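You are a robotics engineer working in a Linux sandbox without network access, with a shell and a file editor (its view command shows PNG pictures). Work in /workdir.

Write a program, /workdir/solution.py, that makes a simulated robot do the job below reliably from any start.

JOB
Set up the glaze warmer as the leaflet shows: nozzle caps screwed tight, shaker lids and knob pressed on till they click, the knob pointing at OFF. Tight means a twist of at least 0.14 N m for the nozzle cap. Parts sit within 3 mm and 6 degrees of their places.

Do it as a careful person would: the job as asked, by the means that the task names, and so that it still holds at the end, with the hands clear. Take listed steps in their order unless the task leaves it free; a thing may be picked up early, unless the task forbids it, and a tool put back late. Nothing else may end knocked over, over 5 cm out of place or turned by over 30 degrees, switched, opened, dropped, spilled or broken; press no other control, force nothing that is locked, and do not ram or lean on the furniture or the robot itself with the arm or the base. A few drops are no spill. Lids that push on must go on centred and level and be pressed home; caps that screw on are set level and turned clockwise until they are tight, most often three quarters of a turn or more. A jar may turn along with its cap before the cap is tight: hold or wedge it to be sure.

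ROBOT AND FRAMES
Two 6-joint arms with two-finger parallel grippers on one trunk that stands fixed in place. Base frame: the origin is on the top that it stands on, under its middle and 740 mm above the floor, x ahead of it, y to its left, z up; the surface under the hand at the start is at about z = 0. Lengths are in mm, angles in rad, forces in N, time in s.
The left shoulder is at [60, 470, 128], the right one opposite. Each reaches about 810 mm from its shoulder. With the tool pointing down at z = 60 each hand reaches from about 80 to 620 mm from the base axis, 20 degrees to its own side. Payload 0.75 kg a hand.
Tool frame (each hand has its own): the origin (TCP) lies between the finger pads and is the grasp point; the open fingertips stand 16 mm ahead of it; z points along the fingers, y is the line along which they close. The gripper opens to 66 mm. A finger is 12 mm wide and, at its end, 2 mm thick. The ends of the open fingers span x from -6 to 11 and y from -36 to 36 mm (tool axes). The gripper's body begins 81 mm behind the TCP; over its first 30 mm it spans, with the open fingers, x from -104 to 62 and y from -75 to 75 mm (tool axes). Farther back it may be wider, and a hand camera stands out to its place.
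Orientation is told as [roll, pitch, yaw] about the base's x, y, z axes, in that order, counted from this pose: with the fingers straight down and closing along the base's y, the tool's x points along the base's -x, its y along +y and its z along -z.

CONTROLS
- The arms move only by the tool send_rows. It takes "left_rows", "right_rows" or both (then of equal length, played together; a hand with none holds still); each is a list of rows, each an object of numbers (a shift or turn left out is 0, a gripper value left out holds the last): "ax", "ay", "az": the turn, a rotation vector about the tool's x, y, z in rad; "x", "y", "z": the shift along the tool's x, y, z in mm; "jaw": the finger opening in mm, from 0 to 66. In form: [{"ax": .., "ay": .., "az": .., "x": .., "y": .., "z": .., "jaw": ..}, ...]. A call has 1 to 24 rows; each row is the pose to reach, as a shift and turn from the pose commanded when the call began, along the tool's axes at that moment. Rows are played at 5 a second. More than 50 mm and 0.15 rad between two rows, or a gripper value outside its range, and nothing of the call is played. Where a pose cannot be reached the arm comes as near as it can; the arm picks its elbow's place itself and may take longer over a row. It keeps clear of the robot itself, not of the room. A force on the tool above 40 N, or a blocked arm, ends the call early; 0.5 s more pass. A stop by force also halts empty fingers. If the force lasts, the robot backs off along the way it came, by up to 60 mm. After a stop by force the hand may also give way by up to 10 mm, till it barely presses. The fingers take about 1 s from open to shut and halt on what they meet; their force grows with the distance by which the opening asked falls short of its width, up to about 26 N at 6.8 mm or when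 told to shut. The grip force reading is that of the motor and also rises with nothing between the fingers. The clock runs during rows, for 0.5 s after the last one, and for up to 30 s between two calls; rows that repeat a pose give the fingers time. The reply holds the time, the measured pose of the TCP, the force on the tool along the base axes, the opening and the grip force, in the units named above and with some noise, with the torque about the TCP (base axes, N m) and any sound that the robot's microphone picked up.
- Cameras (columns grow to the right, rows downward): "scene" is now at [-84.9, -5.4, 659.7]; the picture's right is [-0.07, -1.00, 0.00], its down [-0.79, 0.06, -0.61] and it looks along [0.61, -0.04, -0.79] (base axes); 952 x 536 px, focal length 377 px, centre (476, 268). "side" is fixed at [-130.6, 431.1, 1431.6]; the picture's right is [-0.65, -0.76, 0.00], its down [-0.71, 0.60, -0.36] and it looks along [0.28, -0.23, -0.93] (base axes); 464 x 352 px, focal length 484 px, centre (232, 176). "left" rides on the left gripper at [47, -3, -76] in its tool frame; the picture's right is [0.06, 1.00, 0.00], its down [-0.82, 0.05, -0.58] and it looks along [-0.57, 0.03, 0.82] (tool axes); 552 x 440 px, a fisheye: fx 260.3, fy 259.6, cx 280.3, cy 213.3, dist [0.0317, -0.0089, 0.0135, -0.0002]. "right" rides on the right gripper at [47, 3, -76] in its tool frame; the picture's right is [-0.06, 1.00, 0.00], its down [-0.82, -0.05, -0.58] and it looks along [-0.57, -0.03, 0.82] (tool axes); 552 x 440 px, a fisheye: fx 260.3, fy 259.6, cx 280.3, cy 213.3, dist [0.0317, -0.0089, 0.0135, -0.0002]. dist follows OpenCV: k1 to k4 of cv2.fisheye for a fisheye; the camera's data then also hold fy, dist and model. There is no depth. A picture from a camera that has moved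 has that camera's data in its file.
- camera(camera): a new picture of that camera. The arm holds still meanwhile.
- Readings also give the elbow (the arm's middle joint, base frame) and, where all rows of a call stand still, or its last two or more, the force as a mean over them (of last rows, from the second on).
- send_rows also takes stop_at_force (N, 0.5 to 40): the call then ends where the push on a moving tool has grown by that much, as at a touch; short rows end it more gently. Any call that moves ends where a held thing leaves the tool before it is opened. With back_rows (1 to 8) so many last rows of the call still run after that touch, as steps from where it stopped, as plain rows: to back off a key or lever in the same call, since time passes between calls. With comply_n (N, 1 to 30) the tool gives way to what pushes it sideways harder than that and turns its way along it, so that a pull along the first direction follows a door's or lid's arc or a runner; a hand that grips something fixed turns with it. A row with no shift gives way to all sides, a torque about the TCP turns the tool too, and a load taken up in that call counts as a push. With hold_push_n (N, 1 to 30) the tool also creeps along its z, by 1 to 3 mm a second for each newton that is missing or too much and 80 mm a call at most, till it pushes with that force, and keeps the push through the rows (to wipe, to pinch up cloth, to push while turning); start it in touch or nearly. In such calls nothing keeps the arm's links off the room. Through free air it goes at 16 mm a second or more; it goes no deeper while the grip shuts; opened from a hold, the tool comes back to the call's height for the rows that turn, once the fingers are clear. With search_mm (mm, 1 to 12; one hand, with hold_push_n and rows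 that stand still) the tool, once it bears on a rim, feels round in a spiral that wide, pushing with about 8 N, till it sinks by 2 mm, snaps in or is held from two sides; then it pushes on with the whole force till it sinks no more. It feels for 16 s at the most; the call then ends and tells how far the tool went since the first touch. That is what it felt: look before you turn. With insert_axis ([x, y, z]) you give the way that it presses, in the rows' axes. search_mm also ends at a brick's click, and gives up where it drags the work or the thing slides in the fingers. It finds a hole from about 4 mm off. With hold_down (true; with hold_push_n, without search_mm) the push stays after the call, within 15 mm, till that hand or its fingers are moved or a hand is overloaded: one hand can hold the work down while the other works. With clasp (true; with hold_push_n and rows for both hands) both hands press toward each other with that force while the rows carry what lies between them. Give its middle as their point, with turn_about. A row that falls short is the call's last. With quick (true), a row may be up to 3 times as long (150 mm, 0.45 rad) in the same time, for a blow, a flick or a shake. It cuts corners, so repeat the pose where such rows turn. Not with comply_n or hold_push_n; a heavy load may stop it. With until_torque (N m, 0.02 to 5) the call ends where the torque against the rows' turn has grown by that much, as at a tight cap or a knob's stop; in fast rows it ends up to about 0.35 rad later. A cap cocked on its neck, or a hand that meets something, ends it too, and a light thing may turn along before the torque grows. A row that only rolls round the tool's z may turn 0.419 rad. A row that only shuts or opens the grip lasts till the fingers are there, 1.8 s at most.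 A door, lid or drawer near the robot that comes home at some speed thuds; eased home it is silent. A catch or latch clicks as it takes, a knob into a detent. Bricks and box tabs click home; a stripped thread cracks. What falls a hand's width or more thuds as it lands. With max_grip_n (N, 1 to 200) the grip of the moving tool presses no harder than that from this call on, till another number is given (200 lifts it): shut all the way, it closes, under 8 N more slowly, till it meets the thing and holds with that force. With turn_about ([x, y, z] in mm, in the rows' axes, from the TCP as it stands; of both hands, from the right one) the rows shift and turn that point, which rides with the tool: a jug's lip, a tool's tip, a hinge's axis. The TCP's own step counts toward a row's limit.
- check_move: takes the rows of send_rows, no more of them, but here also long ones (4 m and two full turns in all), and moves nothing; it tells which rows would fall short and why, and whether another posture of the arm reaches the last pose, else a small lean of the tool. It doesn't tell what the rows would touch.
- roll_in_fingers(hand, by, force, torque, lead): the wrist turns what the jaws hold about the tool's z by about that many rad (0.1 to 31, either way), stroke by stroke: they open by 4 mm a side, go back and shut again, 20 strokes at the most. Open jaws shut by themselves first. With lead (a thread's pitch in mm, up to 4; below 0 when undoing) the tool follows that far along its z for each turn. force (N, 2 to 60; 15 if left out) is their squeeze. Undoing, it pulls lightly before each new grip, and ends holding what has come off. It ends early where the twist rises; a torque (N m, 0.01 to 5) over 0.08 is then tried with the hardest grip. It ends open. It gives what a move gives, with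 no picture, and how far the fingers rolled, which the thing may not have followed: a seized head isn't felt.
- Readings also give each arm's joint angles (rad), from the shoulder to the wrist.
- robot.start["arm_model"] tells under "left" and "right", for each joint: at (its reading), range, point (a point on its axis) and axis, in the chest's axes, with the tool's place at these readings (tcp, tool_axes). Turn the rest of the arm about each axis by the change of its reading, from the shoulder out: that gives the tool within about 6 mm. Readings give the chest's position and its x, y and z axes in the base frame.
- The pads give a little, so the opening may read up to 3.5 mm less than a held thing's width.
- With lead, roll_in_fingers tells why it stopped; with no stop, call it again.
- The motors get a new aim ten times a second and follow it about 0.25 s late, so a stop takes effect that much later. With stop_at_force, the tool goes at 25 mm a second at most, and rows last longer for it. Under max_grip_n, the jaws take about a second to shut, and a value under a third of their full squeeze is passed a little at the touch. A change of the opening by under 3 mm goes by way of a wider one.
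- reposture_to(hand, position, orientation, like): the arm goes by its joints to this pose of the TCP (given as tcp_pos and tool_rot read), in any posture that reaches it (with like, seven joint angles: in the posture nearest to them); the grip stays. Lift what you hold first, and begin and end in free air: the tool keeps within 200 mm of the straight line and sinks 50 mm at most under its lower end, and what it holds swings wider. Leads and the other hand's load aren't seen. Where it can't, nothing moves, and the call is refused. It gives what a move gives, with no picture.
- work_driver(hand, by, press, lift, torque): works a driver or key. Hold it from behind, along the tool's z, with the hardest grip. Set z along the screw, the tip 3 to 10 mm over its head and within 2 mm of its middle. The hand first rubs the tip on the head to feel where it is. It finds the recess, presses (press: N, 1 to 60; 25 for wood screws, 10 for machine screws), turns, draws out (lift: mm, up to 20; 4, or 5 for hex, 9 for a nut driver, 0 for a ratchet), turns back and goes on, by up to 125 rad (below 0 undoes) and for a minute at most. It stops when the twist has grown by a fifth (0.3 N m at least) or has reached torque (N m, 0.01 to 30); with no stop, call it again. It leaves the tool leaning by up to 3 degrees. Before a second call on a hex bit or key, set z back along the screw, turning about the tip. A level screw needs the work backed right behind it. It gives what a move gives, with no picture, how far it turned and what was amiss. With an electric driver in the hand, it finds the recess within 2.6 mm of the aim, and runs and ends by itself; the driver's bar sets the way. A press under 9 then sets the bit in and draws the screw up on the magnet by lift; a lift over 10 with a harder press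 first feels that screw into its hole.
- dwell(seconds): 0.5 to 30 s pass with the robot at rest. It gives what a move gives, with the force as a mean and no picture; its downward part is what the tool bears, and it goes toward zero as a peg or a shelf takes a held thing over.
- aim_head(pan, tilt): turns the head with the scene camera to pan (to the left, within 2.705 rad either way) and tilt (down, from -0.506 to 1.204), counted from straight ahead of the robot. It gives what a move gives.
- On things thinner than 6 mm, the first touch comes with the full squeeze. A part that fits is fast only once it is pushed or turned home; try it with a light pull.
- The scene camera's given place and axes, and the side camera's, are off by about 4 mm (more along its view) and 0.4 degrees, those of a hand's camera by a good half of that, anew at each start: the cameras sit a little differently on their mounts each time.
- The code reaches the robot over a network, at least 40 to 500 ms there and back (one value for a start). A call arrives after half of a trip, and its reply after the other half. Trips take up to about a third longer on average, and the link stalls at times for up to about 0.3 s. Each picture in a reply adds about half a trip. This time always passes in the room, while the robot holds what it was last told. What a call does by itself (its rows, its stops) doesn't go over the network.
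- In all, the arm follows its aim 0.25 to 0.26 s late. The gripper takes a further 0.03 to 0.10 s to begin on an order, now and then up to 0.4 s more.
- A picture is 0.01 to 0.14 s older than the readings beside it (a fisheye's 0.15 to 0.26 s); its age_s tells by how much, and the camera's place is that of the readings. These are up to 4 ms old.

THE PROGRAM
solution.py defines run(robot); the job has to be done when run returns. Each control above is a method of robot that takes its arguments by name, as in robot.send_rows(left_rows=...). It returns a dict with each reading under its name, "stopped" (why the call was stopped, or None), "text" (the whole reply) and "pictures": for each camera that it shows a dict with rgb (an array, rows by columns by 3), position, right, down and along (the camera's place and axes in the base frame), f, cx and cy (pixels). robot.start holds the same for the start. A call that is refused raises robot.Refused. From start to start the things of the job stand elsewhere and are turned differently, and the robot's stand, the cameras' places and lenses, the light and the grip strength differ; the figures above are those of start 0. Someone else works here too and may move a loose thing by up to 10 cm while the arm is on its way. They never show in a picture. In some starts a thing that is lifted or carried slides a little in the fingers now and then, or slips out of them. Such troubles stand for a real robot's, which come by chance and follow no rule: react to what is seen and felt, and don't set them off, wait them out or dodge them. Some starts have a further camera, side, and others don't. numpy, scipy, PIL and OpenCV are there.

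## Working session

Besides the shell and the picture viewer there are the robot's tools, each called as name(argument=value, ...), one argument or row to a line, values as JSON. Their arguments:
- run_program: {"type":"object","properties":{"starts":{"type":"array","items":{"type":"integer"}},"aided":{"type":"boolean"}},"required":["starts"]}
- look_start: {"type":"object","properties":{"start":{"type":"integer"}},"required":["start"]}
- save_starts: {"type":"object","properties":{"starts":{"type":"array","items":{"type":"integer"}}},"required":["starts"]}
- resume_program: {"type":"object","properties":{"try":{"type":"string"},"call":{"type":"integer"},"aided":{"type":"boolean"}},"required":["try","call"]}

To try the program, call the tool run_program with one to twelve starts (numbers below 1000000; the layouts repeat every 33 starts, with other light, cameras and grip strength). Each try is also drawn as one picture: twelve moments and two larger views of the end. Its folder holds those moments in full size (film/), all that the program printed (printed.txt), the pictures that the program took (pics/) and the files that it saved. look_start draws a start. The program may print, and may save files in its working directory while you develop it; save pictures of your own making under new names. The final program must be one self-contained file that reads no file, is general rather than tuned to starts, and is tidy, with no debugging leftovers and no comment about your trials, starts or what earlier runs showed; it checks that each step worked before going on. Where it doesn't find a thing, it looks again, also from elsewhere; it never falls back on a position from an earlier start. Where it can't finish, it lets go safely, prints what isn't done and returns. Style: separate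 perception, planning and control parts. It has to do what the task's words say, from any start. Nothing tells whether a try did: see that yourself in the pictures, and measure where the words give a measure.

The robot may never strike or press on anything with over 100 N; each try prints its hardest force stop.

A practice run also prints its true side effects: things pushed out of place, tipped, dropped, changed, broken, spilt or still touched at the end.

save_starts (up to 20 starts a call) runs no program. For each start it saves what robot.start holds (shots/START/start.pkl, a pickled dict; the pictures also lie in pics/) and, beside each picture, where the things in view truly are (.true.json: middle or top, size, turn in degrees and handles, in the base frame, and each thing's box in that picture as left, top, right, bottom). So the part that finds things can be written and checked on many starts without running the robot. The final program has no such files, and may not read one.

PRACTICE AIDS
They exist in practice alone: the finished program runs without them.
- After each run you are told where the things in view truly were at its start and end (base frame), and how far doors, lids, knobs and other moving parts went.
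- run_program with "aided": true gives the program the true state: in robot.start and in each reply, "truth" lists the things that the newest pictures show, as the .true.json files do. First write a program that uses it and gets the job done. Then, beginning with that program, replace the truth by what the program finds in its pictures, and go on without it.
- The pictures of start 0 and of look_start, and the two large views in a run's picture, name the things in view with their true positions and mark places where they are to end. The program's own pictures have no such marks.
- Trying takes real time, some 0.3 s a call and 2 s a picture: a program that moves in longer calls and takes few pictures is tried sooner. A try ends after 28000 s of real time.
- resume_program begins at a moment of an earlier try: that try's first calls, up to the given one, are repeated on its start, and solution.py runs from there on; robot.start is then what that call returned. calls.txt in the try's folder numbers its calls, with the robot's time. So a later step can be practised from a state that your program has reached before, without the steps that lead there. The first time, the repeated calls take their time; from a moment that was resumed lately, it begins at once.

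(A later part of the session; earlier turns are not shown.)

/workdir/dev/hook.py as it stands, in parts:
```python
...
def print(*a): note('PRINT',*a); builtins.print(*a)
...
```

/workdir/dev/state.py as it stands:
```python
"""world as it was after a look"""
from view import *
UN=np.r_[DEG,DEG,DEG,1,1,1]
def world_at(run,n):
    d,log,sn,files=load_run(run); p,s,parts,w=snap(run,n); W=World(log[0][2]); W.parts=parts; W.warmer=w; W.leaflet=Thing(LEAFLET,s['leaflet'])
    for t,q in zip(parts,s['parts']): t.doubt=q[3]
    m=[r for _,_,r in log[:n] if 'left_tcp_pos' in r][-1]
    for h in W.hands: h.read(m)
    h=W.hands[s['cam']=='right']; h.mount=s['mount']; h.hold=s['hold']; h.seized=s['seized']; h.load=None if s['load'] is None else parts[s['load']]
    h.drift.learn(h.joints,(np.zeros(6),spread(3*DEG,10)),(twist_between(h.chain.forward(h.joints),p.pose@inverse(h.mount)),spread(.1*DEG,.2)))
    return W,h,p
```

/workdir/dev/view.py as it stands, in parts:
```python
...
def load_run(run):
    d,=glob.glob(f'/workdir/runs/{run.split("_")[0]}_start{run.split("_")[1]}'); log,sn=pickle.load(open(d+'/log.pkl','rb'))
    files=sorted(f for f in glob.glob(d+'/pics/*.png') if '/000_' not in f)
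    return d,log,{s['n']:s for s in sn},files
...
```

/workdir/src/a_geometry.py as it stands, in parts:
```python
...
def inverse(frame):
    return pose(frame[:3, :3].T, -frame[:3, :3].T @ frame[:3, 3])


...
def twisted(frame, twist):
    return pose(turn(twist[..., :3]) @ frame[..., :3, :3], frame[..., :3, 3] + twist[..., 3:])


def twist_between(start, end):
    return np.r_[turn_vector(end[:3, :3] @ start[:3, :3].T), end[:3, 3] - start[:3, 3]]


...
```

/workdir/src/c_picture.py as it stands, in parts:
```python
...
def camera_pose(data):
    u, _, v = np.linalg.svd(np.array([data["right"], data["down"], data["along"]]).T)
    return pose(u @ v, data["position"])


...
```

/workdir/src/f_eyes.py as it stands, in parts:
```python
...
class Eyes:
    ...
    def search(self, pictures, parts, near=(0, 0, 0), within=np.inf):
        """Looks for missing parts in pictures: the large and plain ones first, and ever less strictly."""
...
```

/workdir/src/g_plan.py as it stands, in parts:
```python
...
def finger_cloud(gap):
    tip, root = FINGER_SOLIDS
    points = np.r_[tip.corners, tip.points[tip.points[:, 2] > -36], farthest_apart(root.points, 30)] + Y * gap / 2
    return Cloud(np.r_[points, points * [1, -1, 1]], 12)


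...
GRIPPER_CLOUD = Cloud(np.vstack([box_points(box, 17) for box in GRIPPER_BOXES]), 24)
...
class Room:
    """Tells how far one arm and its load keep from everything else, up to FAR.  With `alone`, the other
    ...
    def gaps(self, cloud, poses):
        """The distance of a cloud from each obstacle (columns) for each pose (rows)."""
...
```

```bash
cd /workdir && cat > /tmp/a.py <<'E'
import re,glob,numpy as np
for f in sorted(glob.glob('runs/00[78]*/notes.txt')):
    last=''; seen=set()
    for l in open(f):
        if ' mv ' in l: last=l
        if '   look ' in l and l.split()[0] not in seen and int(l.split()[0])>25:
            seen.add(l.split()[0]); v=np.array(re.search(r'\[(.*?)\]',l).group(1).split(),float)
            if np.linalg.norm(v[3:])>7.5 or np.linalg.norm(v[:3])>2.2: print(f[5:16],' '.join(l.split()[:2]),v,l.split(']')[-1][:28].strip(),'|',re.sub(' +',' ',' '.join(last.split()[3:]))[:200].split('miss')[0],last.split()[-1])
E
python3 /tmp/a.py | head -50
```

```text
007_start10 119 222 [-1.1  0.4  1.3  2.4  3.2 10.4] warmnan nozz0.86 | r 18 dq [ -843.6 -686.9 1005.6 -368.4 -487.7 -1924.0]  F6
007_start10 127 237 [-0.7 -0.4  2.  -2.2 10.3  3.8] warm0.94 ther0.75 shak0.65 | r 29 dq [-744.9 259.4 -138.3 791.4 360.8 2105.5]  F7
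007_start10 308 540 [-1.7  0.9 -0.7 -0.5  0.5 -9.5] warm0.87 nozz0.53 nozz0.74 | r 6 dq [ -0.5 145.5 -464.1 1.2 299.0 11.5]  F21
007_start13 160 268 [-0.5 -0.5 -2.6 -1.  -8.5 -5.6] warm0.97 ther0.84 blue0.80 | r 25 dq [1564.1 91.9 1009.8 -657.7 -570.3 -978.6]  F6
007_start13 166 279 [-0.   0.3  0.3 10.3 -2.6  4.2] warm0.96 wate0.81 choc0.84 | r 21 dq [ -293.3 1034.9 -2126.4 1130.9 183.0 377.9]  F32
007_start8/ 87 189 [-2.   0.2 -0.1  2.6  2.9  6.5] warm0.96 ther0.75 | r 27 dq [-681.6 277.7 -64.3 477.2 272.5 2315.9]  F9
008_start19 46 108 [ 0.4 -0.3  0.5 -3.2 -7.9 -1. ] warm0.70 shaknan | l 13 dq [ 559.7 394.7 -983.3 -75.8 492.2 194.5]  F31
008_start19 59 127 [  2.9   1.6   0.1   5.3 -11.7   2.5] warm0.94 well0.38 | l 16 dq [-556.2 -412.8 817.5 -114.7 -125.8 1032.5]  F16
008_start19 75 149 [-2.6 -0.2  0.3  0.3  4.1 -2. ] warm0.86 shak0.86 nozznan t | l 14 dq [ 472.7 579.0 -1359.5 32.5 739.9 486.0]  F30
008_start19 104 206 [  0.3  -0.9  -3.8   2.3 -22.1  -4.3] warm0.86 red 0.93 blue0.89 | r 27 dq [2158.6 318.8 1032.7 -749.3 -466.3 -548.3]  F6
008_start19 114 222 [-0.2 -1.4 -1.1  7.3 -0.6 10.9] warmnan stra0.89 pand0.96 | r 24 dq [ -693.0 720.9 -1482.8 1719.2 183.9 -1131.7]  F7
008_start19 248 425 [-0.5 -0.1 -0.1  6.   1.8  5.8] warm0.85 yellnan red nan ch | r 23 dq [ -59.3 -404.5 760.2 345.7 383.3 -2632.3]  F6
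008_start28 169 302 [ 0.   2.4 -0.1  5.1  0.9  5.9] warm0.84 | r 20 dq [ 644.3 -273.1 466.5 0.9 -187.3 -652.5]  F6
008_start28 524 989 [-0.5  4.1 -0.3  7.8 -0.6 -1.5] warm0.81 heat0.75 | r 22 dq [-997.2 361.7 -122.4 859.1 80.1 495.0]  F6
008_start6/ 26 75 [-0.6 -0.8 -0.6 -6.7  1.4  3.7] warmnan wate0.83 well0.79 | l 15 dq [ 17.5 889.5 -360.3 63.8 -203.9 1559.3]  F19
008_start6/ 90 181 [ -1.2   3.7  -0.5  -2.   -5.3 -12.3] warm0.81 ther0.85 heat0.89 | r 22 dq [ 615.3 1454.4 -1185.3 -218.8 156.6 -1939.8]  F19
008_start6/ 93 185 [ 0.4  1.4  0.8 13.8  9.2 -6.1] warm0.51 ther0.38 heat0.23 | r 6 dq [ -3.6 -206.1 577.3 -13.8 -438.8 77.7]  F30
008_start6/ 100 200 [  1.4  -3.4  -2.   -8.8 -10.2  10.6] warm0.89 ther0.26 nozz0.81 | r 7 dq [ 178.5 -183.5 430.0 -346.7 -245.4 244.2]  F26
008_start6/ 103 211 [ 2.6 -3.3 -1.3 -1.3 -2.5  1.9] warm0.86 ther0.86 nozz0.84 | r 44 dq [-478.4 -419.7 706.3 1041.4 -798.1 4284.3]  F7
008_start6/ 109 223 [-1.2  1.6  0.2 11.9 -1.2 -2.9] warm0.94 well0.87 chocnan | r 31 dq [ 757.6 -158.3 -188.8 -1018.2 88.9 -1819.3]  F9
008_start6/ 121 241 [  2.8  -2.   -4.5 -13.9 -12.4   1.9] warm0.62 well0.26 pand0.30 | r 21 dq [ -508.8 360.7 -756.9 1797.9 1022.3 -2861.7]  F26
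008_start6/ 165 316 [0.8 3.3 0.3 7.2 0.5 3.4] warm0.92 | l 21 dq [ 986.2 574.6 -618.7 -1101.5 637.8 1522.1]  F6
008_start6/ 315 590 [-1.5  2.   0.4 14.7  3.2  5.7] warm0.91 pand0.91 red 0.96 | r 32 dq [ 1848.5 411.3 849.3 -1151.0 -1106.5 -1218.9]  F6
008_start6/ 453 770 [-1.6 -0.3  0.5  6.6  2.4  8.9] warmnan blue0.89 | r 26 dq [-841.0 -244.0 649.4 -945.4 814.6 1351.9]  F4
008_start6/ 667 1115 [ 0.6 -1.4 -0.9 -4.1 -3.9  7.8] warm0.94 heat0.90 nozz0.83 | r 16 dq [ 609.3 1142.6 -628.9 -45.4 -317.7 -1069.6]  F27
```

```bash
cd /workdir && cat > /tmp/a.py <<'E'
import sys; sys.path.insert(0,'/workdir/dev')
from state import *
W,h,p=world_at('008_6',90); th=W.parts[9]
d,log,sn,files=load_run('008_6')
told=camera_pose(log[93][2]['pictures']['right']); cam=twisted(told,np.array([1.49,0.38,-1.44,16.33,1.39,21.32])*UN)
tool=cam@inverse(h.mount); print(inverse(W.warmer.pose)@tool)
room=Room(W,h)
x=room.gaps(finger_cloud(55),tool[None])[0]; print([(i,round(v,1)) for i,v in enumerate(x) if v<24]); print(room.gaps(GRIPPER_CLOUD,tool[None]).min())
for n,s in sn.items():
    if s['cam']=='right' and n<140:
        print(n,s['joints'],twist_between(camera_pose(log[n][2]['pictures']['right']),s['pose'])/UN, log[n-1][2].get('right_force'))
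E
OMP_NUM_THREADS=1 python3 /tmp/a.py
```

```text
[[   0.78   -0.62    0.05  225.59]
 [  -0.6    -0.78   -0.2  -274.68]
 [   0.16    0.12   -0.98   71.24]
 [   0.      0.      0.      1.  ]]
[(34, np.float64(13.1))]
22.17423439025879
17 [ 1.1  -0.15  1.75 -0.    1.24 -0.  ] [-2.13  3.22 -0.26  6.53 -6.03  0.74] [2.2, 0.4, 5.2]
19 [ 0.78  0.15  1.4  -0.03  1.23  0.03] [-1.12  3.82 -0.29  5.74 -2.93  0.28] [-11.3, -11.4, -8.8]
21 [ 0.36 -0.17  1.79 -0.02  1.17  0.02] [ 0.21  4.45 -0.43  7.59  3.11  2.57] [13.5, 5.9, 6.5]
23 [ 0.57 -0.63  2.05 -0.03  1.71  0.03] [-0.15  3.83 -0.34  4.29 -0.45  2.54] [9.1, 3.0, 6.2]
90 [ 0.61  1.04  0.31 -0.21  1.94 -1.96] [ -1.91   6.14  -0.82  -0.24  -8.79 -14.95] [-13.9, -12.2, -1.8]
93 [ 0.6   0.85  0.85 -0.22  1.51 -1.88] [ -2.47   7.23   0.43  15.27   3.76 -19.4 ] [23.8, 18.5, -0.1]
100 [ 0.8   0.69  1.05 -0.58  1.49 -1.62] [-1.62  2.99 -2.78  8.17 -6.95 -3.99] [17.6, 18.9, -0.4]
103 [0.32 0.27 1.76 0.46 0.69 2.66] [ 0.76  3.95  0.35 11.09  2.62 -4.09] [3.3, 1.0, 6.2]
105 [0.38 0.45 1.68 0.43 0.65 2.7 ] [ 0.07  3.63 -0.01  9.78  2.16 -5.31] [-13.3, -5.8, 1.1]
109 [ 1.13  0.31  1.48 -0.59  0.74  0.88] [-1.77  2.21 -2.36 11.27 -5.65 -4.21] [3.1, 7.3, 4.1]
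111 [ 1.16  0.28  1.57 -0.67  0.68  0.98] [-1.8   1.82 -2.74 12.48 -5.48 -3.95] [0.0, 1.0, 2.8]
116 [ 1.16  0.29  1.59 -0.71  0.64  1.03] [-1.82  1.65 -2.95 12.79 -5.44 -3.57] [0.3, 2.4, 6.0]
119 [ 1.16  0.33  1.65 -0.81  0.57  1.15] [-1.56  0.99 -3.26 14.55 -5.61 -4.08] [-1.3, 2.9, 5.6]
121 [ 0.66  0.69  0.89  0.98  1.59 -1.7 ] [  1.31   3.22   1.53  -7.3   -4.   -11.98] [-21.3, -13.9, -5.4]
123 [ 1.13  0.66  0.72 -0.39  1.58 -1.88] [-2.33  3.1  -1.47 10.45 -7.41 -4.68] [13.2, 29.0, 8.7]
125 [ 1.15  0.66  0.78 -0.42  1.54 -1.84] [-2.37  3.01 -1.67 10.92 -8.01 -3.94] [10.7, 23.9, 4.3]
130 [ 1.14  0.66  0.83 -0.39  1.49 -1.83] [-2.36  3.   -1.63 11.15 -7.74 -3.72] [13.0, 27.2, 5.9]
133 [ 1.14  0.65  0.96 -0.4   1.37 -1.79] [-2.37  2.75 -1.87 11.29 -7.92 -2.11] [2.1, 6.6, 4.9]
136 [ 1.18  0.64  0.82 -0.4   1.53 -1.81] [-2.52  2.97 -1.7  11.24 -7.92 -3.82] [-7.9, -22.6, -8.5]
```

```bash
cd /workdir && grep -vE " look |found" runs/008_start19/notes.txt | awk '$1>=43 && $1<=62' | cut -c1-200; echo; awk '$1>=393 && $1<=400' runs/008_start0/notes.txt | grep -vE " look |refused" | uniq | cut -c1-200 | head -24
```

```text
43 103   mv l 5 dq [ 7.2  1.3 -9.3 -7.7  7.1 13.6] miss [-0.2 -3.0  0.7 -0.4 -3.7 -2.7] lead [-1.8 -1.2  1.0  3.2 -2.8  0.0] F7
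43 103   steer [ 0.1  0.3  0.1 -0.7  0.1 -1.1]
44 104  gap 3.5 4.0
44 104  route left gap 21.8 top 203
45 108   mv l 13 dq [ 559.7  394.7 -983.3  -75.8  492.2  194.5] miss [-2.1  1.9 14.2 -0.5 -1.7  1.1] lead [  4.4  -7.9 -25.1  -1.9   2.6   3.0] F31
46 108    load 0.81 [ 0.2  1.4 -0.3  1.2  0.4 -1.4] 0.79 [ 0.5 -0.5 -0.3 -1.6  0.1 -2.5]
46 108    pic 16 water insert true [ 39.0  -4.0 155.0] tilt 1 yaw -89.0 est-true [ 1.6  0.0 -1.1] tilt 2.6
46 108   steer [-5.4 -8.4 -1.1  4.9 -1.0 -3.1]
47 111   mv l 8 dq [  38.1 -203.8  399.1  -88.2 -345.8  -17.0] miss [ 0.8  8.0  6.3  4.1 -3.3  2.2] lead [  3.5 -57.3  -6.3  -6.1  -3.1  -3.8] F29
48 111    load 0.81 [ 0.6 -0.3 -0.1 -1.0 -0.2 -2.5] 0.87 [ 1.3  0.2 -0.5 -0.7 -1.2 -4.1]
48 111    pic 17 water insert true [ 35.0  -2.0 145.0] tilt 8 yaw -91.0 est-true [ 2.5 -0.8  2.9] tilt 7.7
48 111   steer [ 0.2 -0.9  0.8  2.3  2.2  2.6]
49 113   mv l 5 dq [  4.7  -6.3   4.1 -21.5  -2.7  19.6] miss [ 0.5 -2.1  0.0  0.5  0.7 -3.8] lead [  3.0 -55.6  -4.6  -6.0  -5.4   0.1] F21
49 113   steer [ 0.0  0.1  0.2  0.4  0.2 -1.2]
49 113   aimed [ 0.0  0.1  0.2  0.4  0.2 -1.2]
50 115   mv l 10 dq [ -53.3  112.6 -117.5  109.6  125.5  -53.6] miss [ 2.4 -5.6  1.5  0.2 -4.1  1.3] lead [  0.8  -9.3 -16.4  -6.0   3.1   2.4] F25
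51 115    load 0.88 [ 1.0  2.6 -0.3  1.0 -0.9 -3.0] 0.88 [ 0.8  3.3 -0.8  1.8 -1.6 -4.3]
51 115    pic 18 water insert true [ 40.0   1.0 118.0] tilt 2 yaw -90.0 est-true [ 1.7 -1.2  0.9] tilt 1.5
51 115  PECK water insert 0 -19.0 -13.1
52 118   mv l 5 dq [  -2.3  -11.6  100.3    9.2 -103.5  -16.8] miss [ 1.8  0.2  0.2 -5.1 -2.1  3.0] lead [ -3.0 -58.3  -4.8   5.4  -3.1  -4.2] F28
53 119   mv l 4 dq [ -4.3  -1.6  80.9  16.0 -90.2 -21.3] miss [ 0.2 -4.8 -7.8 -2.6  7.6  1.6] lead [ -1.4 -53.6   3.2   2.8 -12.8  -2.8] F25
54 119    load 0.82 [ 0.4  2.3  0.3  1.6 -0.2 -0.7] 0.83 [ 0.5  2.4  0.1  1.5 -0.2 -0.8]
54 119    pic 19 water insert true [41.0  1.0 78.0] tilt 1 yaw -90.0 est-true [ 1.5 -1.7 -2.2] tilt 1.5
56 123   mv l 5 dq [-13.0 -72.6 -50.6  -2.6 119.8   7.4] miss [ 0.4 -9.3 -3.0 -2.9  1.5 -0.9] lead [ -1.6 -47.2 -11.9  -2.6  -2.5   4.6] F8
57 123    pic 20 water insert true [41.0  1.0 77.0] tilt 0 yaw -90.0 est-true [ 1.0 -1.3  0.0] tilt 0.5
57 123  confirm 0.88 0.86 [ 0.0  0.5 -0.1 -0.5 -0.3  0.0] [-0.6  0.6 -0.2 -0.2 -1.4 -1.5]
57 123 SEATED water insert
57 123 PLAN well plate left final cost 4.5 lean 0 0 [367.1 257.4  31.8]
57 123  route left gap 25.0 top 180
58 127   mv l 16 dq [-556.2 -412.8  817.5 -114.7 -125.8 1032.5] miss [ 1.1 -1.3 -6.1 -4.8 -2.0  4.0] lead [ -2.7 -36.3   3.0  -1.0  -4.1   0.6] F16
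59 127    pic 21 well plate true [ 27.0 284.0  31.0] tilt 0 yaw -93.0 est-true [12.1 -2.6  0.6] tilt 0.1
60 130   mv l 6 dq [ -29.7   66.3  176.3   64.2 -276.0 -133.8] miss [-3.6  0.8 -2.9  0.5  0.2 -3.7] lead [ 0.9 -2.7  4.4  2.8 -4.9  0.2] F7
61 130    pic 22 well plate true [ 27.0 284.0  31.0] tilt 0 yaw -93.0 est-true [13.6 -3.3  0.5] tilt 0.0
61 130   steer [ 0.6 -0.7  0.7 -1.0 -2.5 -1.5]
62 132   mv l 5 dq [ 16.8  -1.8   7.8 -18.7 -15.3  39.6] miss [-1.7 -2.8  4.3  5.0 -4.7 -3.0] lead [ 5.4  0.2 -0.2 -2.2 -0.2  1.9] F7
62 132   steer [ 0.3  0.1 -0.1  0.4  0.0 -0.0]

393 905   mv r 6 dq [-138.7  113.3   88.9 -139.7 -192.9   77.4] miss [ 2.4  2.2 -4.1  3.1  0.1  3.9] lead [-7.1  1.8  3.4 -7.6 -0.1  0.4] F7
394 905    pic 134 red shaker true [-154.0 -220.0   20.0] tilt 90 yaw 90.0 est-true [-0.3 -6.0 -0.3] tilt 89.4
394 905   steer [-0.2  0.3  0.0  1.5 -2.0  2.0]
395 908   mv r 5 dq [ -5.5 -13.3   7.1   4.4  -0.8 -13.2] miss [-2.7  0.2  3.0 -0.9  0.6 -0.4] lead [-4.0  2.0 -0.2 -6.3 -0.6  1.2] F6
395 908   steer [ 0.2  0.1  0.1 -1.3  1.2  0.3]
396 909   mv r 5 dq [ 2.7 -0.2 -3.0  0.9 -0.6  0.4] miss [-0.6 -3.9  2.1  0.3  0.5 -5.0] lead [-4.7  5.9 -1.2 -6.9 -0.8  6.1] F8
397 911  gap 38.4 40.0
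397 911  route right gap 25.0 top 291
398 915 TEXT send_rows right hand out of reach, approached as far as the arm can: row 12 (row 12: the arm would meet the robot's body; short by 5.0 mm and 0.017 rad)
399 916 TEXT send_rows right hand out of reach, approached as far as the arm can: row 1 (row 1: the arm would meet the robot's body; short by 30.0 mm and 0.14 rad)
399 916   mv r 29 dq [ -485.0   560.1 -1204.2  1369.0  -537.3   -97.4] miss [ 329.3 -656.2  232.1 -939.8 1022.3 -248.2] lead [ -334.3   655.3  -232.3   942.3 -1022.9   244.6] F16
400 916    load 0.90 [ 0.0 -0.4  0.0  0.3 -0.1 -0.7] 0.90 [-0.7 -0.5 -0.7  0.3 -0.1 -0.7]
400 916    pic 135 red shaker true [-195.0  -87.0  260.0] tilt 63 yaw 73.0 est-true [-0.1 -1.2  1.8] tilt 63.1
400 916   steer [  37.0   52.9  -39.4    0.9  266.6 -245.2]
400 916 PLAN red shaker right final cost 7.0 lean 23 45 [ 83.0 -60.6 261.8]
400 916  route right gap 25.0 top 269
400 916 PLAN red shaker right final cost 7.0 lean 23 45 [ 83.0 -60.6 261.8]
400 916  route right gap 25.0 top 269
400 916 PLAN red shaker right final cost 7.0 lean 23 45 [ 83.0 -60.6 261.8]
400 916  route right gap 25.0 top 269
400 916 PLAN red shaker right final cost 7.0 lean 23 45 [ 83.0 -60.6 261.8]
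400 916  route right gap 25.0 top 269
400 916  route right gap 21.7 top 269
400 916 PLAN yellow shaker right [110.0 200.0   0.0] cost 9.0 lean 45 45 [ 109.8 -268.6   20.2]
```

```bash
cd /workdir && cat > dev/supports.py <<'E'
import re,glob,sys,numpy as np,collections
S=collections.defaultdict(list)
for f in sorted(glob.glob(f'runs/{sys.argv[1]}*/notes.txt')):
    look=load=None
    for l in open(f):
        n=l.split()[0]
        if '   look ' in l: look=l
        if '   load ' in l: load=l
        if ' confirm ' in l: S['confirm '+name].append((float(l.split()[3]),err,f[5:16]+':'+n))
        if '   pic ' in l and 'est-true' in l:
            name=l.split(' true ')[0].split()[-1]; err=np.linalg.norm(np.array(re.search(r'est-true \[(.*?)\]',l).group(1).split(),float))
            if load and load.split()[0]==n: S['held '+name].append((float(load.split()[3]),err,f[5:16]+':'+n))
            else:
                m=re.findall(r'[a-z ]{4}(\d\.\d\d|nan)',look.split(']')[-1][1:])
                if len(m)>1: S['focus '+name].append((float(m[1]),err,f[5:16]+':'+n))
            m=re.search(r'warm(\d\.\d\d)',look)
            if m: S['warmer'].append((float(m.group(1)),err,f[5:16]+':'+n))
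for k in sorted(S):
    v=sorted(x for x in S[k] if x[0]==x[0]); print(f'{k:20} n {len(v):3} nan {len(S[k])-len(v)} med {v[len(v)//2][0]:.2f} low',' '.join(f'{a:.2f}({b:.0f},{c.replace("_start","_").replace("/","")[2:]})' for a,b,c in v[:4]))
E
python3 dev/supports.py '00[78]'
```

```text
confirm bottle       n  12 nan 0 med 0.85 low 0.77(3,8_0:136) 0.78(1,8_28:118) 0.81(1,7_8:153) 0.81(1,8_28:159)
confirm cap          n  18 nan 0 med 0.72 low 0.53(3,7_10:308) 0.59(3,7_10:230) 0.63(2,8_0:389) 0.65(1,8_28:189)
confirm insert       n   7 nan 0 med 0.87 low 0.85(1,7_13:73) 0.85(1,7_10:45) 0.85(1,8_0:49) 0.87(1,8_28:49)
confirm knob         n   4 nan 0 med 0.82 low 0.73(1,7_21:210) 0.75(1,8_28:585) 0.82(3,8_19:272) 0.83(1,8_6:693)
confirm lid          n  12 nan 0 med 0.76 low 0.69(1,8_28:522) 0.73(1,8_28:481) 0.74(1,7_21:178) 0.74(1,8_28:503)
confirm plate        n   6 nan 0 med 0.84 low 0.75(1,8_28:75) 0.75(1,8_0:73) 0.81(1,8_6:87) 0.84(1,7_8:68)
confirm shaker       n  12 nan 0 med 0.85 low 0.62(3,8_19:174) 0.73(1,7_21:76) 0.75(1,8_28:447) 0.82(1,8_28:406)
confirm thermometer  n   6 nan 0 med 0.75 low 0.44(46,8_6:136) 0.70(1,8_28:98) 0.74(1,7_13:179) 0.75(1,7_10:144)
focus bottle         n  62 nan 0 med 0.87 low 0.74(1,8_28:101) 0.75(2,8_0:101) 0.77(3,8_0:136) 0.78(0,7_13:203)
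focus cap            n  99 nan 0 med 0.77 low 0.53(3,7_10:308) 0.59(3,7_10:230) 0.63(2,8_0:389) 0.65(1,8_28:189)
focus insert         n  23 nan 0 med 0.80 low 0.69(2,8_28:26) 0.72(0,7_8:26) 0.72(2,8_28:28) 0.74(1,7_13:28)
focus knob           n  21 nan 0 med 0.86 low 0.55(1,8_28:558) 0.62(4,8_28:541) 0.64(4,8_28:539) 0.73(1,7_21:210)
focus lid            n  42 nan 0 med 0.82 low 0.59(3,8_28:460) 0.66(1,8_28:463) 0.69(1,8_28:522) 0.72(0,8_6:569)
focus plate          n  23 nan 0 med 0.88 low 0.38(12,8_19:59) 0.48(14,8_19:61) 0.75(1,8_28:75) 0.75(1,8_0:73)
focus shaker         n  43 nan 0 med 0.88 low 0.62(3,8_19:174) 0.73(1,7_21:76) 0.75(1,8_28:447) 0.80(1,8_28:391)
focus thermometer    n  27 nan 0 med 0.75 low 0.39(3,8_6:93) 0.44(46,8_6:136) 0.65(1,7_10:129) 0.70(1,8_28:98)
held bottle          n 111 nan 0 med 0.80 low 0.32(1,8_6:283) 0.36(2,8_6:155) 0.38(0,8_6:269) 0.44(0,8_6:275)
held cap             n 209 nan 0 med 0.70 low 0.28(1,8_0:308) 0.46(1,8_0:386) 0.48(2,7_13:399) 0.51(1,7_10:292)
held insert          n  45 nan 0 med 0.81 low 0.72(2,7_13:34) 0.72(2,7_13:56) 0.73(1,7_8:33) 0.73(1,7_10:34)
held knob            n  23 nan 0 med 0.78 low 0.40(11,8_28:551) 0.47(2,8_28:545) 0.60(9,8_28:547) 0.67(1,8_28:576)
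held lid             n  48 nan 0 med 0.77 low 0.61(9,8_28:455) 0.62(0,7_21:165) 0.65(1,8_6:561) 0.65(1,7_21:167)
held plate           n  66 nan 0 med 0.82 low 0.50(2,8_19:87) 0.70(2,7_13:127) 0.72(1,7_13:103) 0.74(1,7_13:138)
held shaker          n  66 nan 0 med 0.85 low 0.63(1,7_21:34) 0.64(1,7_21:73) 0.64(1,7_21:71) 0.64(1,7_21:39)
held thermometer     n  31 nan 0 med 0.77 low 0.29(22,8_6:121) 0.67(0,8_28:95) 0.68(1,8_28:89) 0.72(1,8_28:92)
warmer               n 890 nan 0 med 0.86 low 0.50(1,8_6:361) 0.52(1,8_6:356) 0.52(1,8_6:345) 0.52(2,8_6:348)
```

```bash
cd /workdir && sed -n 1,27p src/e_search.py; sed -n 70,345p src/e_search.py
```

```text
# ======================================================================================
# Perception: finding things in pictures
# ======================================================================================

RANDOM = np.random.default_rng(1)
SEARCH_AREA = lattice(np.arange(-60, 760, 4), np.arange(-800, 800, 4), [0])


def edge_directions(picture, *blurs):
    """Per pixel, how clearly an edge runs there, as a vector at twice the angle of its normal."""
    image = cv2.GaussianBlur(picture.contrast, (0, 0), 0.7)
    across, down = (cv2.Sobel(image, -1, *order) / (8 * image[..., :1]) for order in ((1, 0), (0, 1)))
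    a, b, c = ((first * second).sum(2) for first, second in ((across, across), (across, down), (down, down)))
    energy = a + c
    strength = picture.valid / (0.5 * energy + cv2.GaussianBlur(energy, (0, 0), 2.5) + (0.5 * EDGE_SLOPE) ** 2)
    sharp = np.dstack([(a - c) * strength, 2 * b * strength])
    return [cv2.GaussianBlur(sharp, (0, 0), blur) * np.float32(np.hypot(blur, 1.2) / 2) for blur in blurs]


def doubled(normals):
    """Unit vectors at twice the angle."""
    across, down = normals[..., 0], normals[..., 1]
    return np.stack([across ** 2 - down ** 2, 2 * across * down], axis=-1)


        points, spans = self.body.outline(eye)
        sight = unit(points - eye)
        aside = unit(cross(sight, spans))
        depth, materials = cast([self.body], eye, np.r_[rays, sight, unit(points + aside - eye), unit(points - aside - eye)])
        hits = np.flatnonzero(materials[:len(rays)] >= 0)
        chosen = np.resize(hits, count)
        self.skin[number], self.materials[number] = eye + rays[chosen] * depth[chosen, None], materials[chosen]
        self.areas[number] = 4 * kind.radius ** 2 * len(hits) / len(rays)
        _, left, right = materials[len(rays):].reshape(3, -1)
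        shown = depth[len(rays):len(rays) + len(points)] > length(points - eye) - 1.5
        extent = np.cumsum(shown * length(cross(sight, spans)) * np.where(left == right, 0.3, 1))
        chosen = np.searchsorted(extent, (np.arange(count) + 0.5) * extent[-1] / count)
        self.edges[number], self.tangents[number] = points[chosen], unit(spans[chosen])


aspects_of = functools.cache(Aspects)


class Evidence:
    """What a picture shows beyond the bodies that are accounted for."""

    def __init__(self, picture, bodies, elsewhere=UNKNOWN):
        self.picture = picture
        columns, rows = (np.arange(0.5, size, 2) for size in picture.size)
        self.rays = picture.rays(lattice(rows, columns)[:, ::-1])
        self.depth = np.full((len(rows), len(columns)), np.inf)
        self.materials = np.full(self.depth.shape, elsewhere)
        self.directions = edge_directions(picture, 3.5, 2, 1)
        self.account_for(bodies)

    def account_for(self, bodies):
        depth, materials = (image.reshape(self.depth.shape) for image in cast(bodies, self.picture.eye, self.rays))
        nearer = depth < self.depth
        self.depth[nearer], self.materials[nearer] = depth[nearer], materials[nearer]
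        self.expected = np.full(self.picture.valid.shape, -9, np.float32)
        for material in np.unique(self.materials):
            zone = cv2.resize(cv2.dilate(np.uint8(self.materials == material), disc(1)), tuple(self.picture.size)) > 0
            self.expected[zone] = np.maximum(self.expected[zone], PALETTE.log[self.picture.colours[zone], material])

    def odds(self, material):
        """Per pixel, the log odds that it shows this material instead of what is expected."""
        return np.clip(PALETTE.log[self.picture.colours, material] - self.expected, -3, 3) * self.picture.valid

    def heat(self, material, places):
        """The log odds for a material round each place, and whether the place is in view."""
        _, row, column, seen = self._spots(carry(inverse(self.picture.pose), places).astype(np.float32))
        return np.array([seen * cv2.blur(np.maximum(self.odds(material), -1), (5, 5))[row, column], seen])

    def weigh(self, kind, poses, sharpness):
        """For each pose: the weight of what is in view of the thing, and times that weight the mean
        log odds of its colours and the mean strength of its edges."""
        picture, aspects, result = self.picture, aspects_of(kind), np.zeros((3, len(poses)))
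        middles = picture.project(carry(poses, kind.centre))
        near = np.flatnonzero(np.all((middles > -kind.radius) & (middles < picture.size + kind.radius), axis=1))
        if not len(near):
            return result
        local = (inverse(picture.pose) @ poses[near]).astype(np.float32)
        numbers = aspects.toward(-np.einsum("nij,ni->nj", local[:, :3, :3], local[:, :3, 3]))
        points = carry(local, aspects.skin[numbers])
        _, row, column, seen = self._spots(points)
        odds = PALETTE.log[picture.colours[row, column], aspects.materials[numbers]] - self.expected[row, column]
        size = aspects.areas[numbers] * picture.focal[0] / np.maximum(length(points[:, 0]), 100)
        result[:2, near] = size * seen.mean(1), size * (seen * np.clip(odds, -3, 3)).mean(1)
        pixels, _, _, seen = self._spots(carry(local, aspects.edges[numbers]))
        along = unit(picture.image_of(carry(local, aspects.edges[numbers] + aspects.tangents[numbers])) - pixels)
        strength = -(sample(self.directions[sharpness], pixels) * doubled(along)).sum(-1)
        result[2, near] = result[0, near] * (seen * np.maximum(strength, -0.1)).sum(1) / (seen.sum(1) + 2)
        return result

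    def overflow(self, contour):
        """The share of a silhouette beyond which the thing's colour goes on, unaccounted for."""
        piece, side = np.nonzero(contour.materials < 0)
        beyond = contour.pixels[piece] + contour.normals[piece] * (9 * side - 4.5)[:, None]
        odds = PALETTE.log[nearest(self.picture.colours, beyond), contour.body.kind.colour] - nearest(self.expected, beyond)
        return np.sum((odds > 1.5) & self.picture.shows(beyond)) / (len(piece) + 1)

    def _spots(self, points):
        """Where points of the camera's frame show, and whether they are in plain view."""
        picture = self.picture
        pixels = picture.image_of(points)
        column, row = (np.clip(pixels[..., k] + 0.5, 0, picture.size[k] - 1).astype(int) for k in range(2))
        inside = (column > 0) & (row > 0) & (column < picture.size[0] - 1) & (row < picture.size[1] - 1)
        return pixels, row, column, inside & picture.valid[row, column] & (length(points) < self.depth[row // 2, column // 2] + 5)


@dataclass(eq=False)
class Sighting:
    """A thing as it may lie: how much of the pictures it explains, how well its colours suit on
    average, and the share of its contours that lie on edges."""
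    thing: Thing
    score: float
    suits: float
    support: float

    @property
    def merit(self):
        return self.score * self.support ** 3

    def reaches(self, standard):
        return self.suits > 0 and self.support + 0.08 * min(self.suits - 2, 0) > standard


class Search:
    """Finds things in a set of pictures by trying poses and comparing colours, then edges."""

    def __init__(self, world, views):
        self.world, self.views = world, views

    def _scores(self, kind, poses, sharpness=2):
        weight, colours, edges = sum(view.weigh(kind, poses, sharpness) for view in self.views)
        return np.maximum(colours + 0.3 * weight, 0) * (0.05 + np.maximum(edges, 0) / (weight + 50)) ** (1 + sharpness / 2)

    def _likely_places(self, kind, count, near, within):
        """Places above the table at which the pictures agree on the kind's colour, unaccounted for."""
        places = SEARCH_AREA[length((SEARCH_AREA - near)[:, :2]) < within]
        heights = {round(self.world.lowered(kind, pose(rest, -1e4 * X))[2] @ np.r_[kind.centre, 1], -1) for rest in kind.rests}
        places = np.vstack([places + (self.world.ground(places) + height)[:, None] * Z for height in heights])
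        heat, weight = sum(view.heat(kind.colour, places) for view in self.views)
        weights = np.maximum(heat / (weight + 0.7) - 0.15, 0) ** 2
        if not weights.any():
            return places[:0]
        cells = np.unique(places[:, :2] // (2 * kind.radius) @ [1, 1000], return_inverse=True)[1]
        weights = weights / (np.bincount(cells, weights)[cells] + 3) ** 0.7
        return places[RANDOM.choice(len(places), count, p=weights / weights.sum())] + RANDOM.normal(size=(count, 3)) * 2

    def _scattered(self, kind, places):
        """Random resting poses with some part of the thing at each place; on a step, most lean downhill."""
        rests = np.array(kind.rests)[RANDOM.integers(len(kind.rests), size=len(places))]
        rotations = about(2, RANDOM.uniform(-np.pi, np.pi, len(places))) @ rests
        anchors = (RANDOM.choice(kind.outside, len(places)) - kind.centre) * RANDOM.random((len(places), 1))
        middles = places - np.einsum("nij,nj->ni", rotations, anchors)
        points = carry(pose(rotations), kind.outside[:32] - kind.centre)
        ground = self.world.ground(points + middles[:, None])
        uphill = unit(np.einsum("ni,nij->nj", ground - ground.mean(1, keepdims=True), points) * [1, 1, 0])
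        angles = np.maximum(RANDOM.uniform(-0.4, 1, (len(places), 1)), 0) * 17 / kind.radius
        rotations = turn(cross(uphill, Z) * angles) @ rotations
        return self.world.lowered(kind, pose(rotations, middles - rotations @ kind.centre))

    def _jittered(self, kind, poses, width):
        widths = width * RANDOM.choice([0.4, 1, 2.5], (len(poses), 1))
        turns = RANDOM.normal(size=(len(poses), 3)) * widths * min(0.5, 15 / kind.radius)
        turns[RANDOM.random(len(poses)) < 0.6, :2] = 0
        turns[RANDOM.random(len(poses)) < 0.1] = np.pi * Z
        rotations = turn(turns) @ poses[:, :3, :3]
        middles = carry(poses, kind.centre) + RANDOM.normal(size=turns.shape) * widths * (2.5 + 0.07 * kind.radius)
        return self.world.lowered(kind, pose(rotations, middles - rotations @ kind.centre))

    def _climb(self, kind, crowds):
        """The best pose near each crowd of poses, with its score."""
        for sharpness, width, keep in ((0, 1, 10), (0, 0.8, 8), (1, 0.5, 6), (1, 0.3, 4), (2, 0.15, 3), (2, 0, 1)):
            scores = self._scores(kind, crowds.reshape(-1, 4, 4), sharpness).reshape(crowds.shape[:2])
            best = crowds[np.arange(len(crowds))[:, None], np.argsort(-scores, axis=1)[:, :keep]]
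            young = np.repeat(best, 14, axis=1)
            crowds = np.concatenate([best, self._jittered(kind, young.reshape(-1, 4, 4), width).reshape(young.shape)], 1)
        return crowds[:, 0], scores.max(1)

    def sightings(self, kind, count, near, within):
        """The likeliest poses of such a thing at up to `count` places."""
        places = self._likely_places(kind, 3000 if within > 200 else 1500, near, within)
        if not len(places):
            return []
        poses = self._scattered(kind, places)
        middles, scores, crowds = carry(poses, kind.centre), self._scores(kind, poses, 0), []
        least = 0.1 * scores.max()
        while len(crowds) < count * len(kind.rests) and scores.max() > least:
            first = scores.argmax()
            close = np.flatnonzero((length(middles - middles[first]) < min(1.2 * kind.radius, 45))
                                   & (poses[:, 2, :3] @ poses[first, 2, :3] > 0.8))
            best = poses[np.resize(close[np.argsort(-scores[close])], 12)]
            crowds.append(np.r_[best, self._jittered(kind, np.repeat(best, 10, axis=0), 1)])
            scores[close] = 0
        if not crowds:
            return []
        poses, scores = self._climb(kind, np.array(crowds))
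        return [self.examine(kind, poses[k]) for k in np.argsort(-scores)[:count] if scores[k] > 0.15 * scores.max()]

    def examine(self, kind, place):
        """Fits a thing to the edges from about this pose on, both lying flat and propped up."""
        flat, propped = Thing(kind, self.world.nearest_rest(kind, place)), Thing(kind, place)
        propped.doubt = spread(12 * DEG, 8)
        self._fit(propped, (3, 2, 1.2), [(propped, self._touching)])
        rest = self.world.nearest_rest(kind, propped.pose)
        flat.pose = max(flat.pose, rest, key=lambda choice: self._scores(kind, choice[None], 1)[0])
        flat.doubt = spread([0.1 * DEG, 0.1 * DEG, 12 * DEG], [8, 8, 0.15])
        self._fit(flat, (3, 2, 1.2))
        flat, propped = self.rate(flat), self.rate(propped)
        slant = length(twist_between(rest, propped.thing.pose)[:3])
        on_step = np.ptp(self.world.ground(carry(propped.thing.pose, kind.outside))) > 0
        propped.support -= (0.02 if on_step else 0.06 + 0.2 * slant) + 0.5 * max(slant - 0.75, 0)
        return propped if propped.support > flat.support else flat

    def _touching(self, thing):
        points = carry(thing.pose, thing.kind.outside)
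        gaps = points[:, 2] - self.world.ground(points)
        return np.r_[cross(points[gaps.argmin()] - thing.pose[:3, 3], Z), Z] / 1.5, gaps.min() / 1.5

    def _views_of(self, thing):
        points = carry(thing.pose, thing.kind.outside)
        return [view for view in self.views if view.picture.shows(view.picture.project(points)).mean() > 0.25]

    def _fit(self, thing, blurs, ties=()):
        fit([(view.picture, thing) for view in self._views_of(thing)], [thing], self.world.scenery(), blurs, ties)

    def rate(self, thing):
        total, weight = 0.0, 10.0
        for view in self._views_of(thing):
            contour = Contour(view.picture, thing, self.world.scenery())
            if len(contour):
                total += contour.extent.sum() * (contour.support() - 0.5 * view.overflow(contour))
                weight += contour.extent.sum()
        return self.rescored(Sighting(thing, 0, 0, total / weight))

    def rescored(self, sighting):
        thing = sighting.thing
        weight, score, _ = sum(view.weigh(thing.kind, thing.pose[None], 2)[:, 0] for view in self.views)
        return Sighting(thing, score, score / (weight + 20), sighting.support)

    def is_free(self, thing):
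        """Whether no known thing takes up the same room."""
        return all(min(box_distance(carry(inverse(a.pose) @ b.pose, b.kind.outside), box).min() for box in a.kind.bounds) > -6
                   for other in self.world.standing() if not other.seated for a, b in ((thing, other), (other, thing)))

    def find(self, parts, standard, near, within):
        """Gives missing parts the poses that explain the pictures best, the clearest first."""
        waiting = [part for part in parts if not part.known]
        kinds = [part.kind for part in waiting]
        rivals = [sighting for kind in dict.fromkeys(kinds)
                  for sighting in self.sightings(kind, kinds.count(kind) + 3, near, within)]
        while True:
            rivals = [rival for rival in rivals if rival.reaches(standard) and rival.thing.kind in kinds and self.is_free(rival.thing)]
            if not rivals:
                return
            best = max(rivals, key=lambda rival: rival.merit)
            part = waiting.pop(kinds.index(best.thing.kind))
            kinds.remove(part.kind)
            part.pose, part.known = best.thing.pose, True
            part.doubt = 2 * best.thing.doubt + spread([0, 0, 1 * DEG], [1, 1, 0])
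            for view in self.views:
                view.account_for([part])
            rivals = [self.rescored(rival) for rival in rivals if rival is not best]


def find_warmer(world, picture):
    """Finds the warmer with its board, and the leaflet, in a picture of the scene."""
    view = Evidence(picture, [world.robot], TABLE)
    wood = np.flatnonzero((view.odds(WOOD)[::2, ::2].ravel() > 2) & (view.rays[:, 2] < -0.5))
    if len(wood) < 500:
        return False
    middle = np.median(picture.eye - view.rays[wood] * picture.eye[2] / view.rays[wood, 2:], axis=0)
    draws = np.r_[middle[0] - 50, middle[1], 0] + RANDOM.normal(size=(1500, 3)) * [40, 90, 0.15]
    for width in (1, 0.5, 0.25, 0.12, 0):
        poses = pose(about(2, draws[:, 2]), draws * [1, 1, 0])
        best = np.argsort(-view.weigh(WARMER, poses, 0)[1])[:10]
        draws = np.repeat(draws[best], 20, axis=0) + width * RANDOM.normal(size=(200, 3)) * [12, 12, 0.03]
    warmer = world.warmer
    warmer.pose, warmer.doubt = poses[best[0]], spread([1e-4, 1e-4, 0.015], [10, 10, 0.01])
    arm = lever(picture.eye - warmer.pose[:3, 3])
    twist = best_twist(picture, [warmer], [], arm @ warmer.doubt @ arm.T)
    warmer.pose = picture.pose @ inverse(twisted(picture.pose, twist)) @ warmer.pose
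    fit([(picture, warmer)], [picture, warmer], [], (4, 3, 2, 1.4, 1))
    warmer.pose = pose(about(2, heading(warmer.pose[:3, 0])), warmer.pose[:3, 3] * [1, 1, 0])
    warmer.doubt = spread(1e-4, 1e-2)
    warmer.known = Contour(picture, warmer).support() > 0.3
    if warmer.known:
        find_leaflet(world, picture)
    return warmer.known


def find_leaflet(world, picture):
    leaflet, directions = world.leaflet, edge_directions(picture, 2)[0]
    leaflet.pose, leaflet.known = world.warmer.pose @ LEAFLET_POSE, True
    contour = Contour(picture, leaflet, [world.warmer], 100)
    poses = twisted(leaflet.pose, RANDOM.normal(size=(4000, 6)) * [0, 0, 0.03, 10, 30, 0])
    scores = sample(directions, picture.project(carry(poses, contour.points))) * doubled(contour.normals)
    leaflet.pose, leaflet.doubt = poses[scores.sum((1, 2)).argmax()], spread([1e-4, 1e-4, 0.02], [6, 6, 0.01])
    fit([(picture, leaflet)], [leaflet], [world.warmer], (3, 2, 1.2))
```

```bash
cd /workdir && awk '$1>=522 && $1<=548' runs/008_start28/notes.txt | grep -vE " look " | sed -E 's/ dq \[[^]]*\]//; s/ lead \[[^]]*\]//' | cut -c1-170; echo;  grep -hE "PECK" runs/008_start*/notes.txt | awk '{n=$(NF-2); $1=$2=$3=""; $(NF)=$(NF-1)=$(NF-2)=""; k=$0; sub(/ of the.*/,"",k); sub(/chocolate|strawberry|pandan|red|yellow|blue/,"",k); gsub(/ +/," ",k); c[k" "n]++} END{for(k in c) print k": "c[k]}' | sort | tr '\n' ';'
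```

```text
522 965    pic 174 shaker lid true [-53.0 -23.0 104.0] tilt 0 yaw -78.0 est-true [0.1 0.8 0.3] tilt 0.6
522 965  confirm 0.69 0.69 [-0.6  0.3  0.9 -0.2 -0.6  0.1] [-1.1  0.4  0.0 -0.3 -1.0  0.4]
522 965 SEATED lid of the blue shaker
522 965 PLAN heat knob right [ 269.4 -141.0   12.0] cost 50.3 lean 45 59 [ 571.6 -160.5   10.5]
522 965  route right gap 25.0 top 235
523 989   mv r 22 miss [ 0.8  0.6 -4.8 -4.2  2.7  2.9] F6
524 989    pic 175 heat knob true [ 245.0 -241.0   11.0] tilt 121 yaw 157.0 est-true [-0.8  0.6 -0.5] tilt 121.2
525 991   mv r 6 miss [-10.7  -3.0  -5.8   2.7  10.7  15.9] F20
526 991    pic 176 heat knob true [ 245.0 -241.0   11.0] tilt 121 yaw 157.0 est-true [ 0.7  4.1 -0.7] tilt 121.5
526 991   steer [ 1.1  0.2 -0.1 -0.5  5.8 -5.5]
527 993   mv r 5 miss [-6.2 -5.9  0.8 17.4  0.1  3.3] F20
527 993   steer [-0.9 -0.2  0.9 -2.7  0.6 -5.6]
528 994   mv r 5 miss [ -3.3 -11.2   5.1   7.8   0.2  -2.7] F14
529 995  gap 29.7 33.5
529 995  route right gap 25.0 top 373
531 1004   mv r 33 miss [ 6.1  9.3  4.6 -2.4 -6.9  0.3] F6
532 1004    load 0.74 [-0.2  1.0  0.1  0.9  0.1  0.9] 0.76 [-0.1  1.4 -0.0  0.5  0.4  1.8]
532 1004    pic 177 heat knob true [ -54.0 -217.0   44.0] tilt 36 yaw -40.0 est-true [ 2.5  0.0 -0.4] tilt 35.9
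532 1004   steer [  0.5  -0.7  -0.6   1.8   2.8 -11.5]
533 1006   mv r 5 miss [ 1.4  0.1 -1.3 -0.7 -5.0 -1.9] F4
534 1007   mv r 2 miss [ 1.1 -4.8  1.0  1.6 -0.1 -3.4] F10
536 1010   mv r 5 miss [ 0.3 -3.1 -6.8  3.8  3.7 -1.9] F8
537 1010    pic 178 heat knob true [ -63.0 -217.0   23.0] tilt 0 yaw -37.0 est-true [ 3.2  0.6 -0.4] tilt 0.0
537 1010 PLAN heat knob right final cost 0.2 lean 0 0 [ 265.1 -139.1   22.6]
537 1010  route right gap 21.8 top 98
538 1015   mv r 16 miss [ 3.4  4.9 -9.7 -7.2 -0.6  0.3] F7
539 1015    pic 179 heat knob true [ -63.0 -217.0   23.0] tilt 0 yaw -37.0 est-true [ 1.2  3.6 -0.3] tilt 0.1
540 1017   mv r 6 miss [-1.4  3.1  1.5  0.2 -1.4  0.2] F6
541 1017    pic 180 heat knob true [ -63.0 -217.0   23.0] tilt 0 yaw -37.0 est-true [ 1.3  4.0 -0.3] tilt 0.1
541 1017   steer [ 0.2 -0.5 -4.2 -0.6  1.0  1.0]
542 1020   mv r 6 miss [-2.5 -3.9  4.0 -2.6 -3.6 -3.6] F5
542 1020   steer [-0.1  0.2 -0.1 -1.1  1.1 -0.5]
543 1021  gap 12.3 12.4
543 1021  route right gap 22.4 top 100
544 1026   mv r 21 miss [ 1.4  0.9  3.7 -4.6  0.6 -4.6] F19
545 1026    load 0.47 [ 0.0 -0.9 -0.2 -0.0  0.1  0.6] 0.61 [ -0.1 -71.1  -0.0 -10.4   0.0  -6.0]
545 1026    pic 181 heat knob true [-43.0 -93.0  87.0] tilt 1 yaw 90.0 est-true [-1.9  1.0 -0.4] tilt 69.9
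545 1026 PRINT the heat knob has slid in the fingers
545 1026 PLAN heat knob right [ 109.4 -241.0    0.0] cost 4.8 lean 1 42 [279.8 -14.6  86.6]
545 1026  route right gap 25.0 top 124
546 1033   mv r 21 miss [-2.3 -6.1 -0.8 -7.3 -2.9  3.4] F6
547 1033    load 0.60 [ 0.7 -0.2 -0.1 -0.4 -0.2  0.1] 0.70 [  0.1 -68.0  -0.5  -1.5  -1.1 -14.2]
547 1033    pic 182 heat knob true [-213.0 -325.0   36.0] tilt 41 yaw -25.0 est-true [2.3 6.9 5.8] tilt 99.2
547 1033   steer [-44.1  21.1  20.5  -9.8  -9.3 -30.2]
548 1037 PRINT stopped in row 12 (right hand): the force on the tool passed its limit at 40 N (the readings are from after th
548 1037 PLAN heat knob right [109.9 -72.1  25.8] cost 20.0 lean 42 0 [ 114.6 -241.1   41.8]
548 1037  route right gap 22.2 top 70

 bottle  0: 11; bottle  1: 1; bottle  2: 1; bottle  3: 1; bottle  4: 1; bottle  5: 1; cap 0: 6; heat knob  0: 3; heat knob  1: 2; lid 0: 9; lid 1: 4; lid 2: 1; shaker  0: 9; shaker  1: 1; shaker  2: 1; shaker  3: 1; shaker  4: 1; thermometer  0: 4; water insert  0: 5; water insert  1: 2; well plate  0: 7;
```

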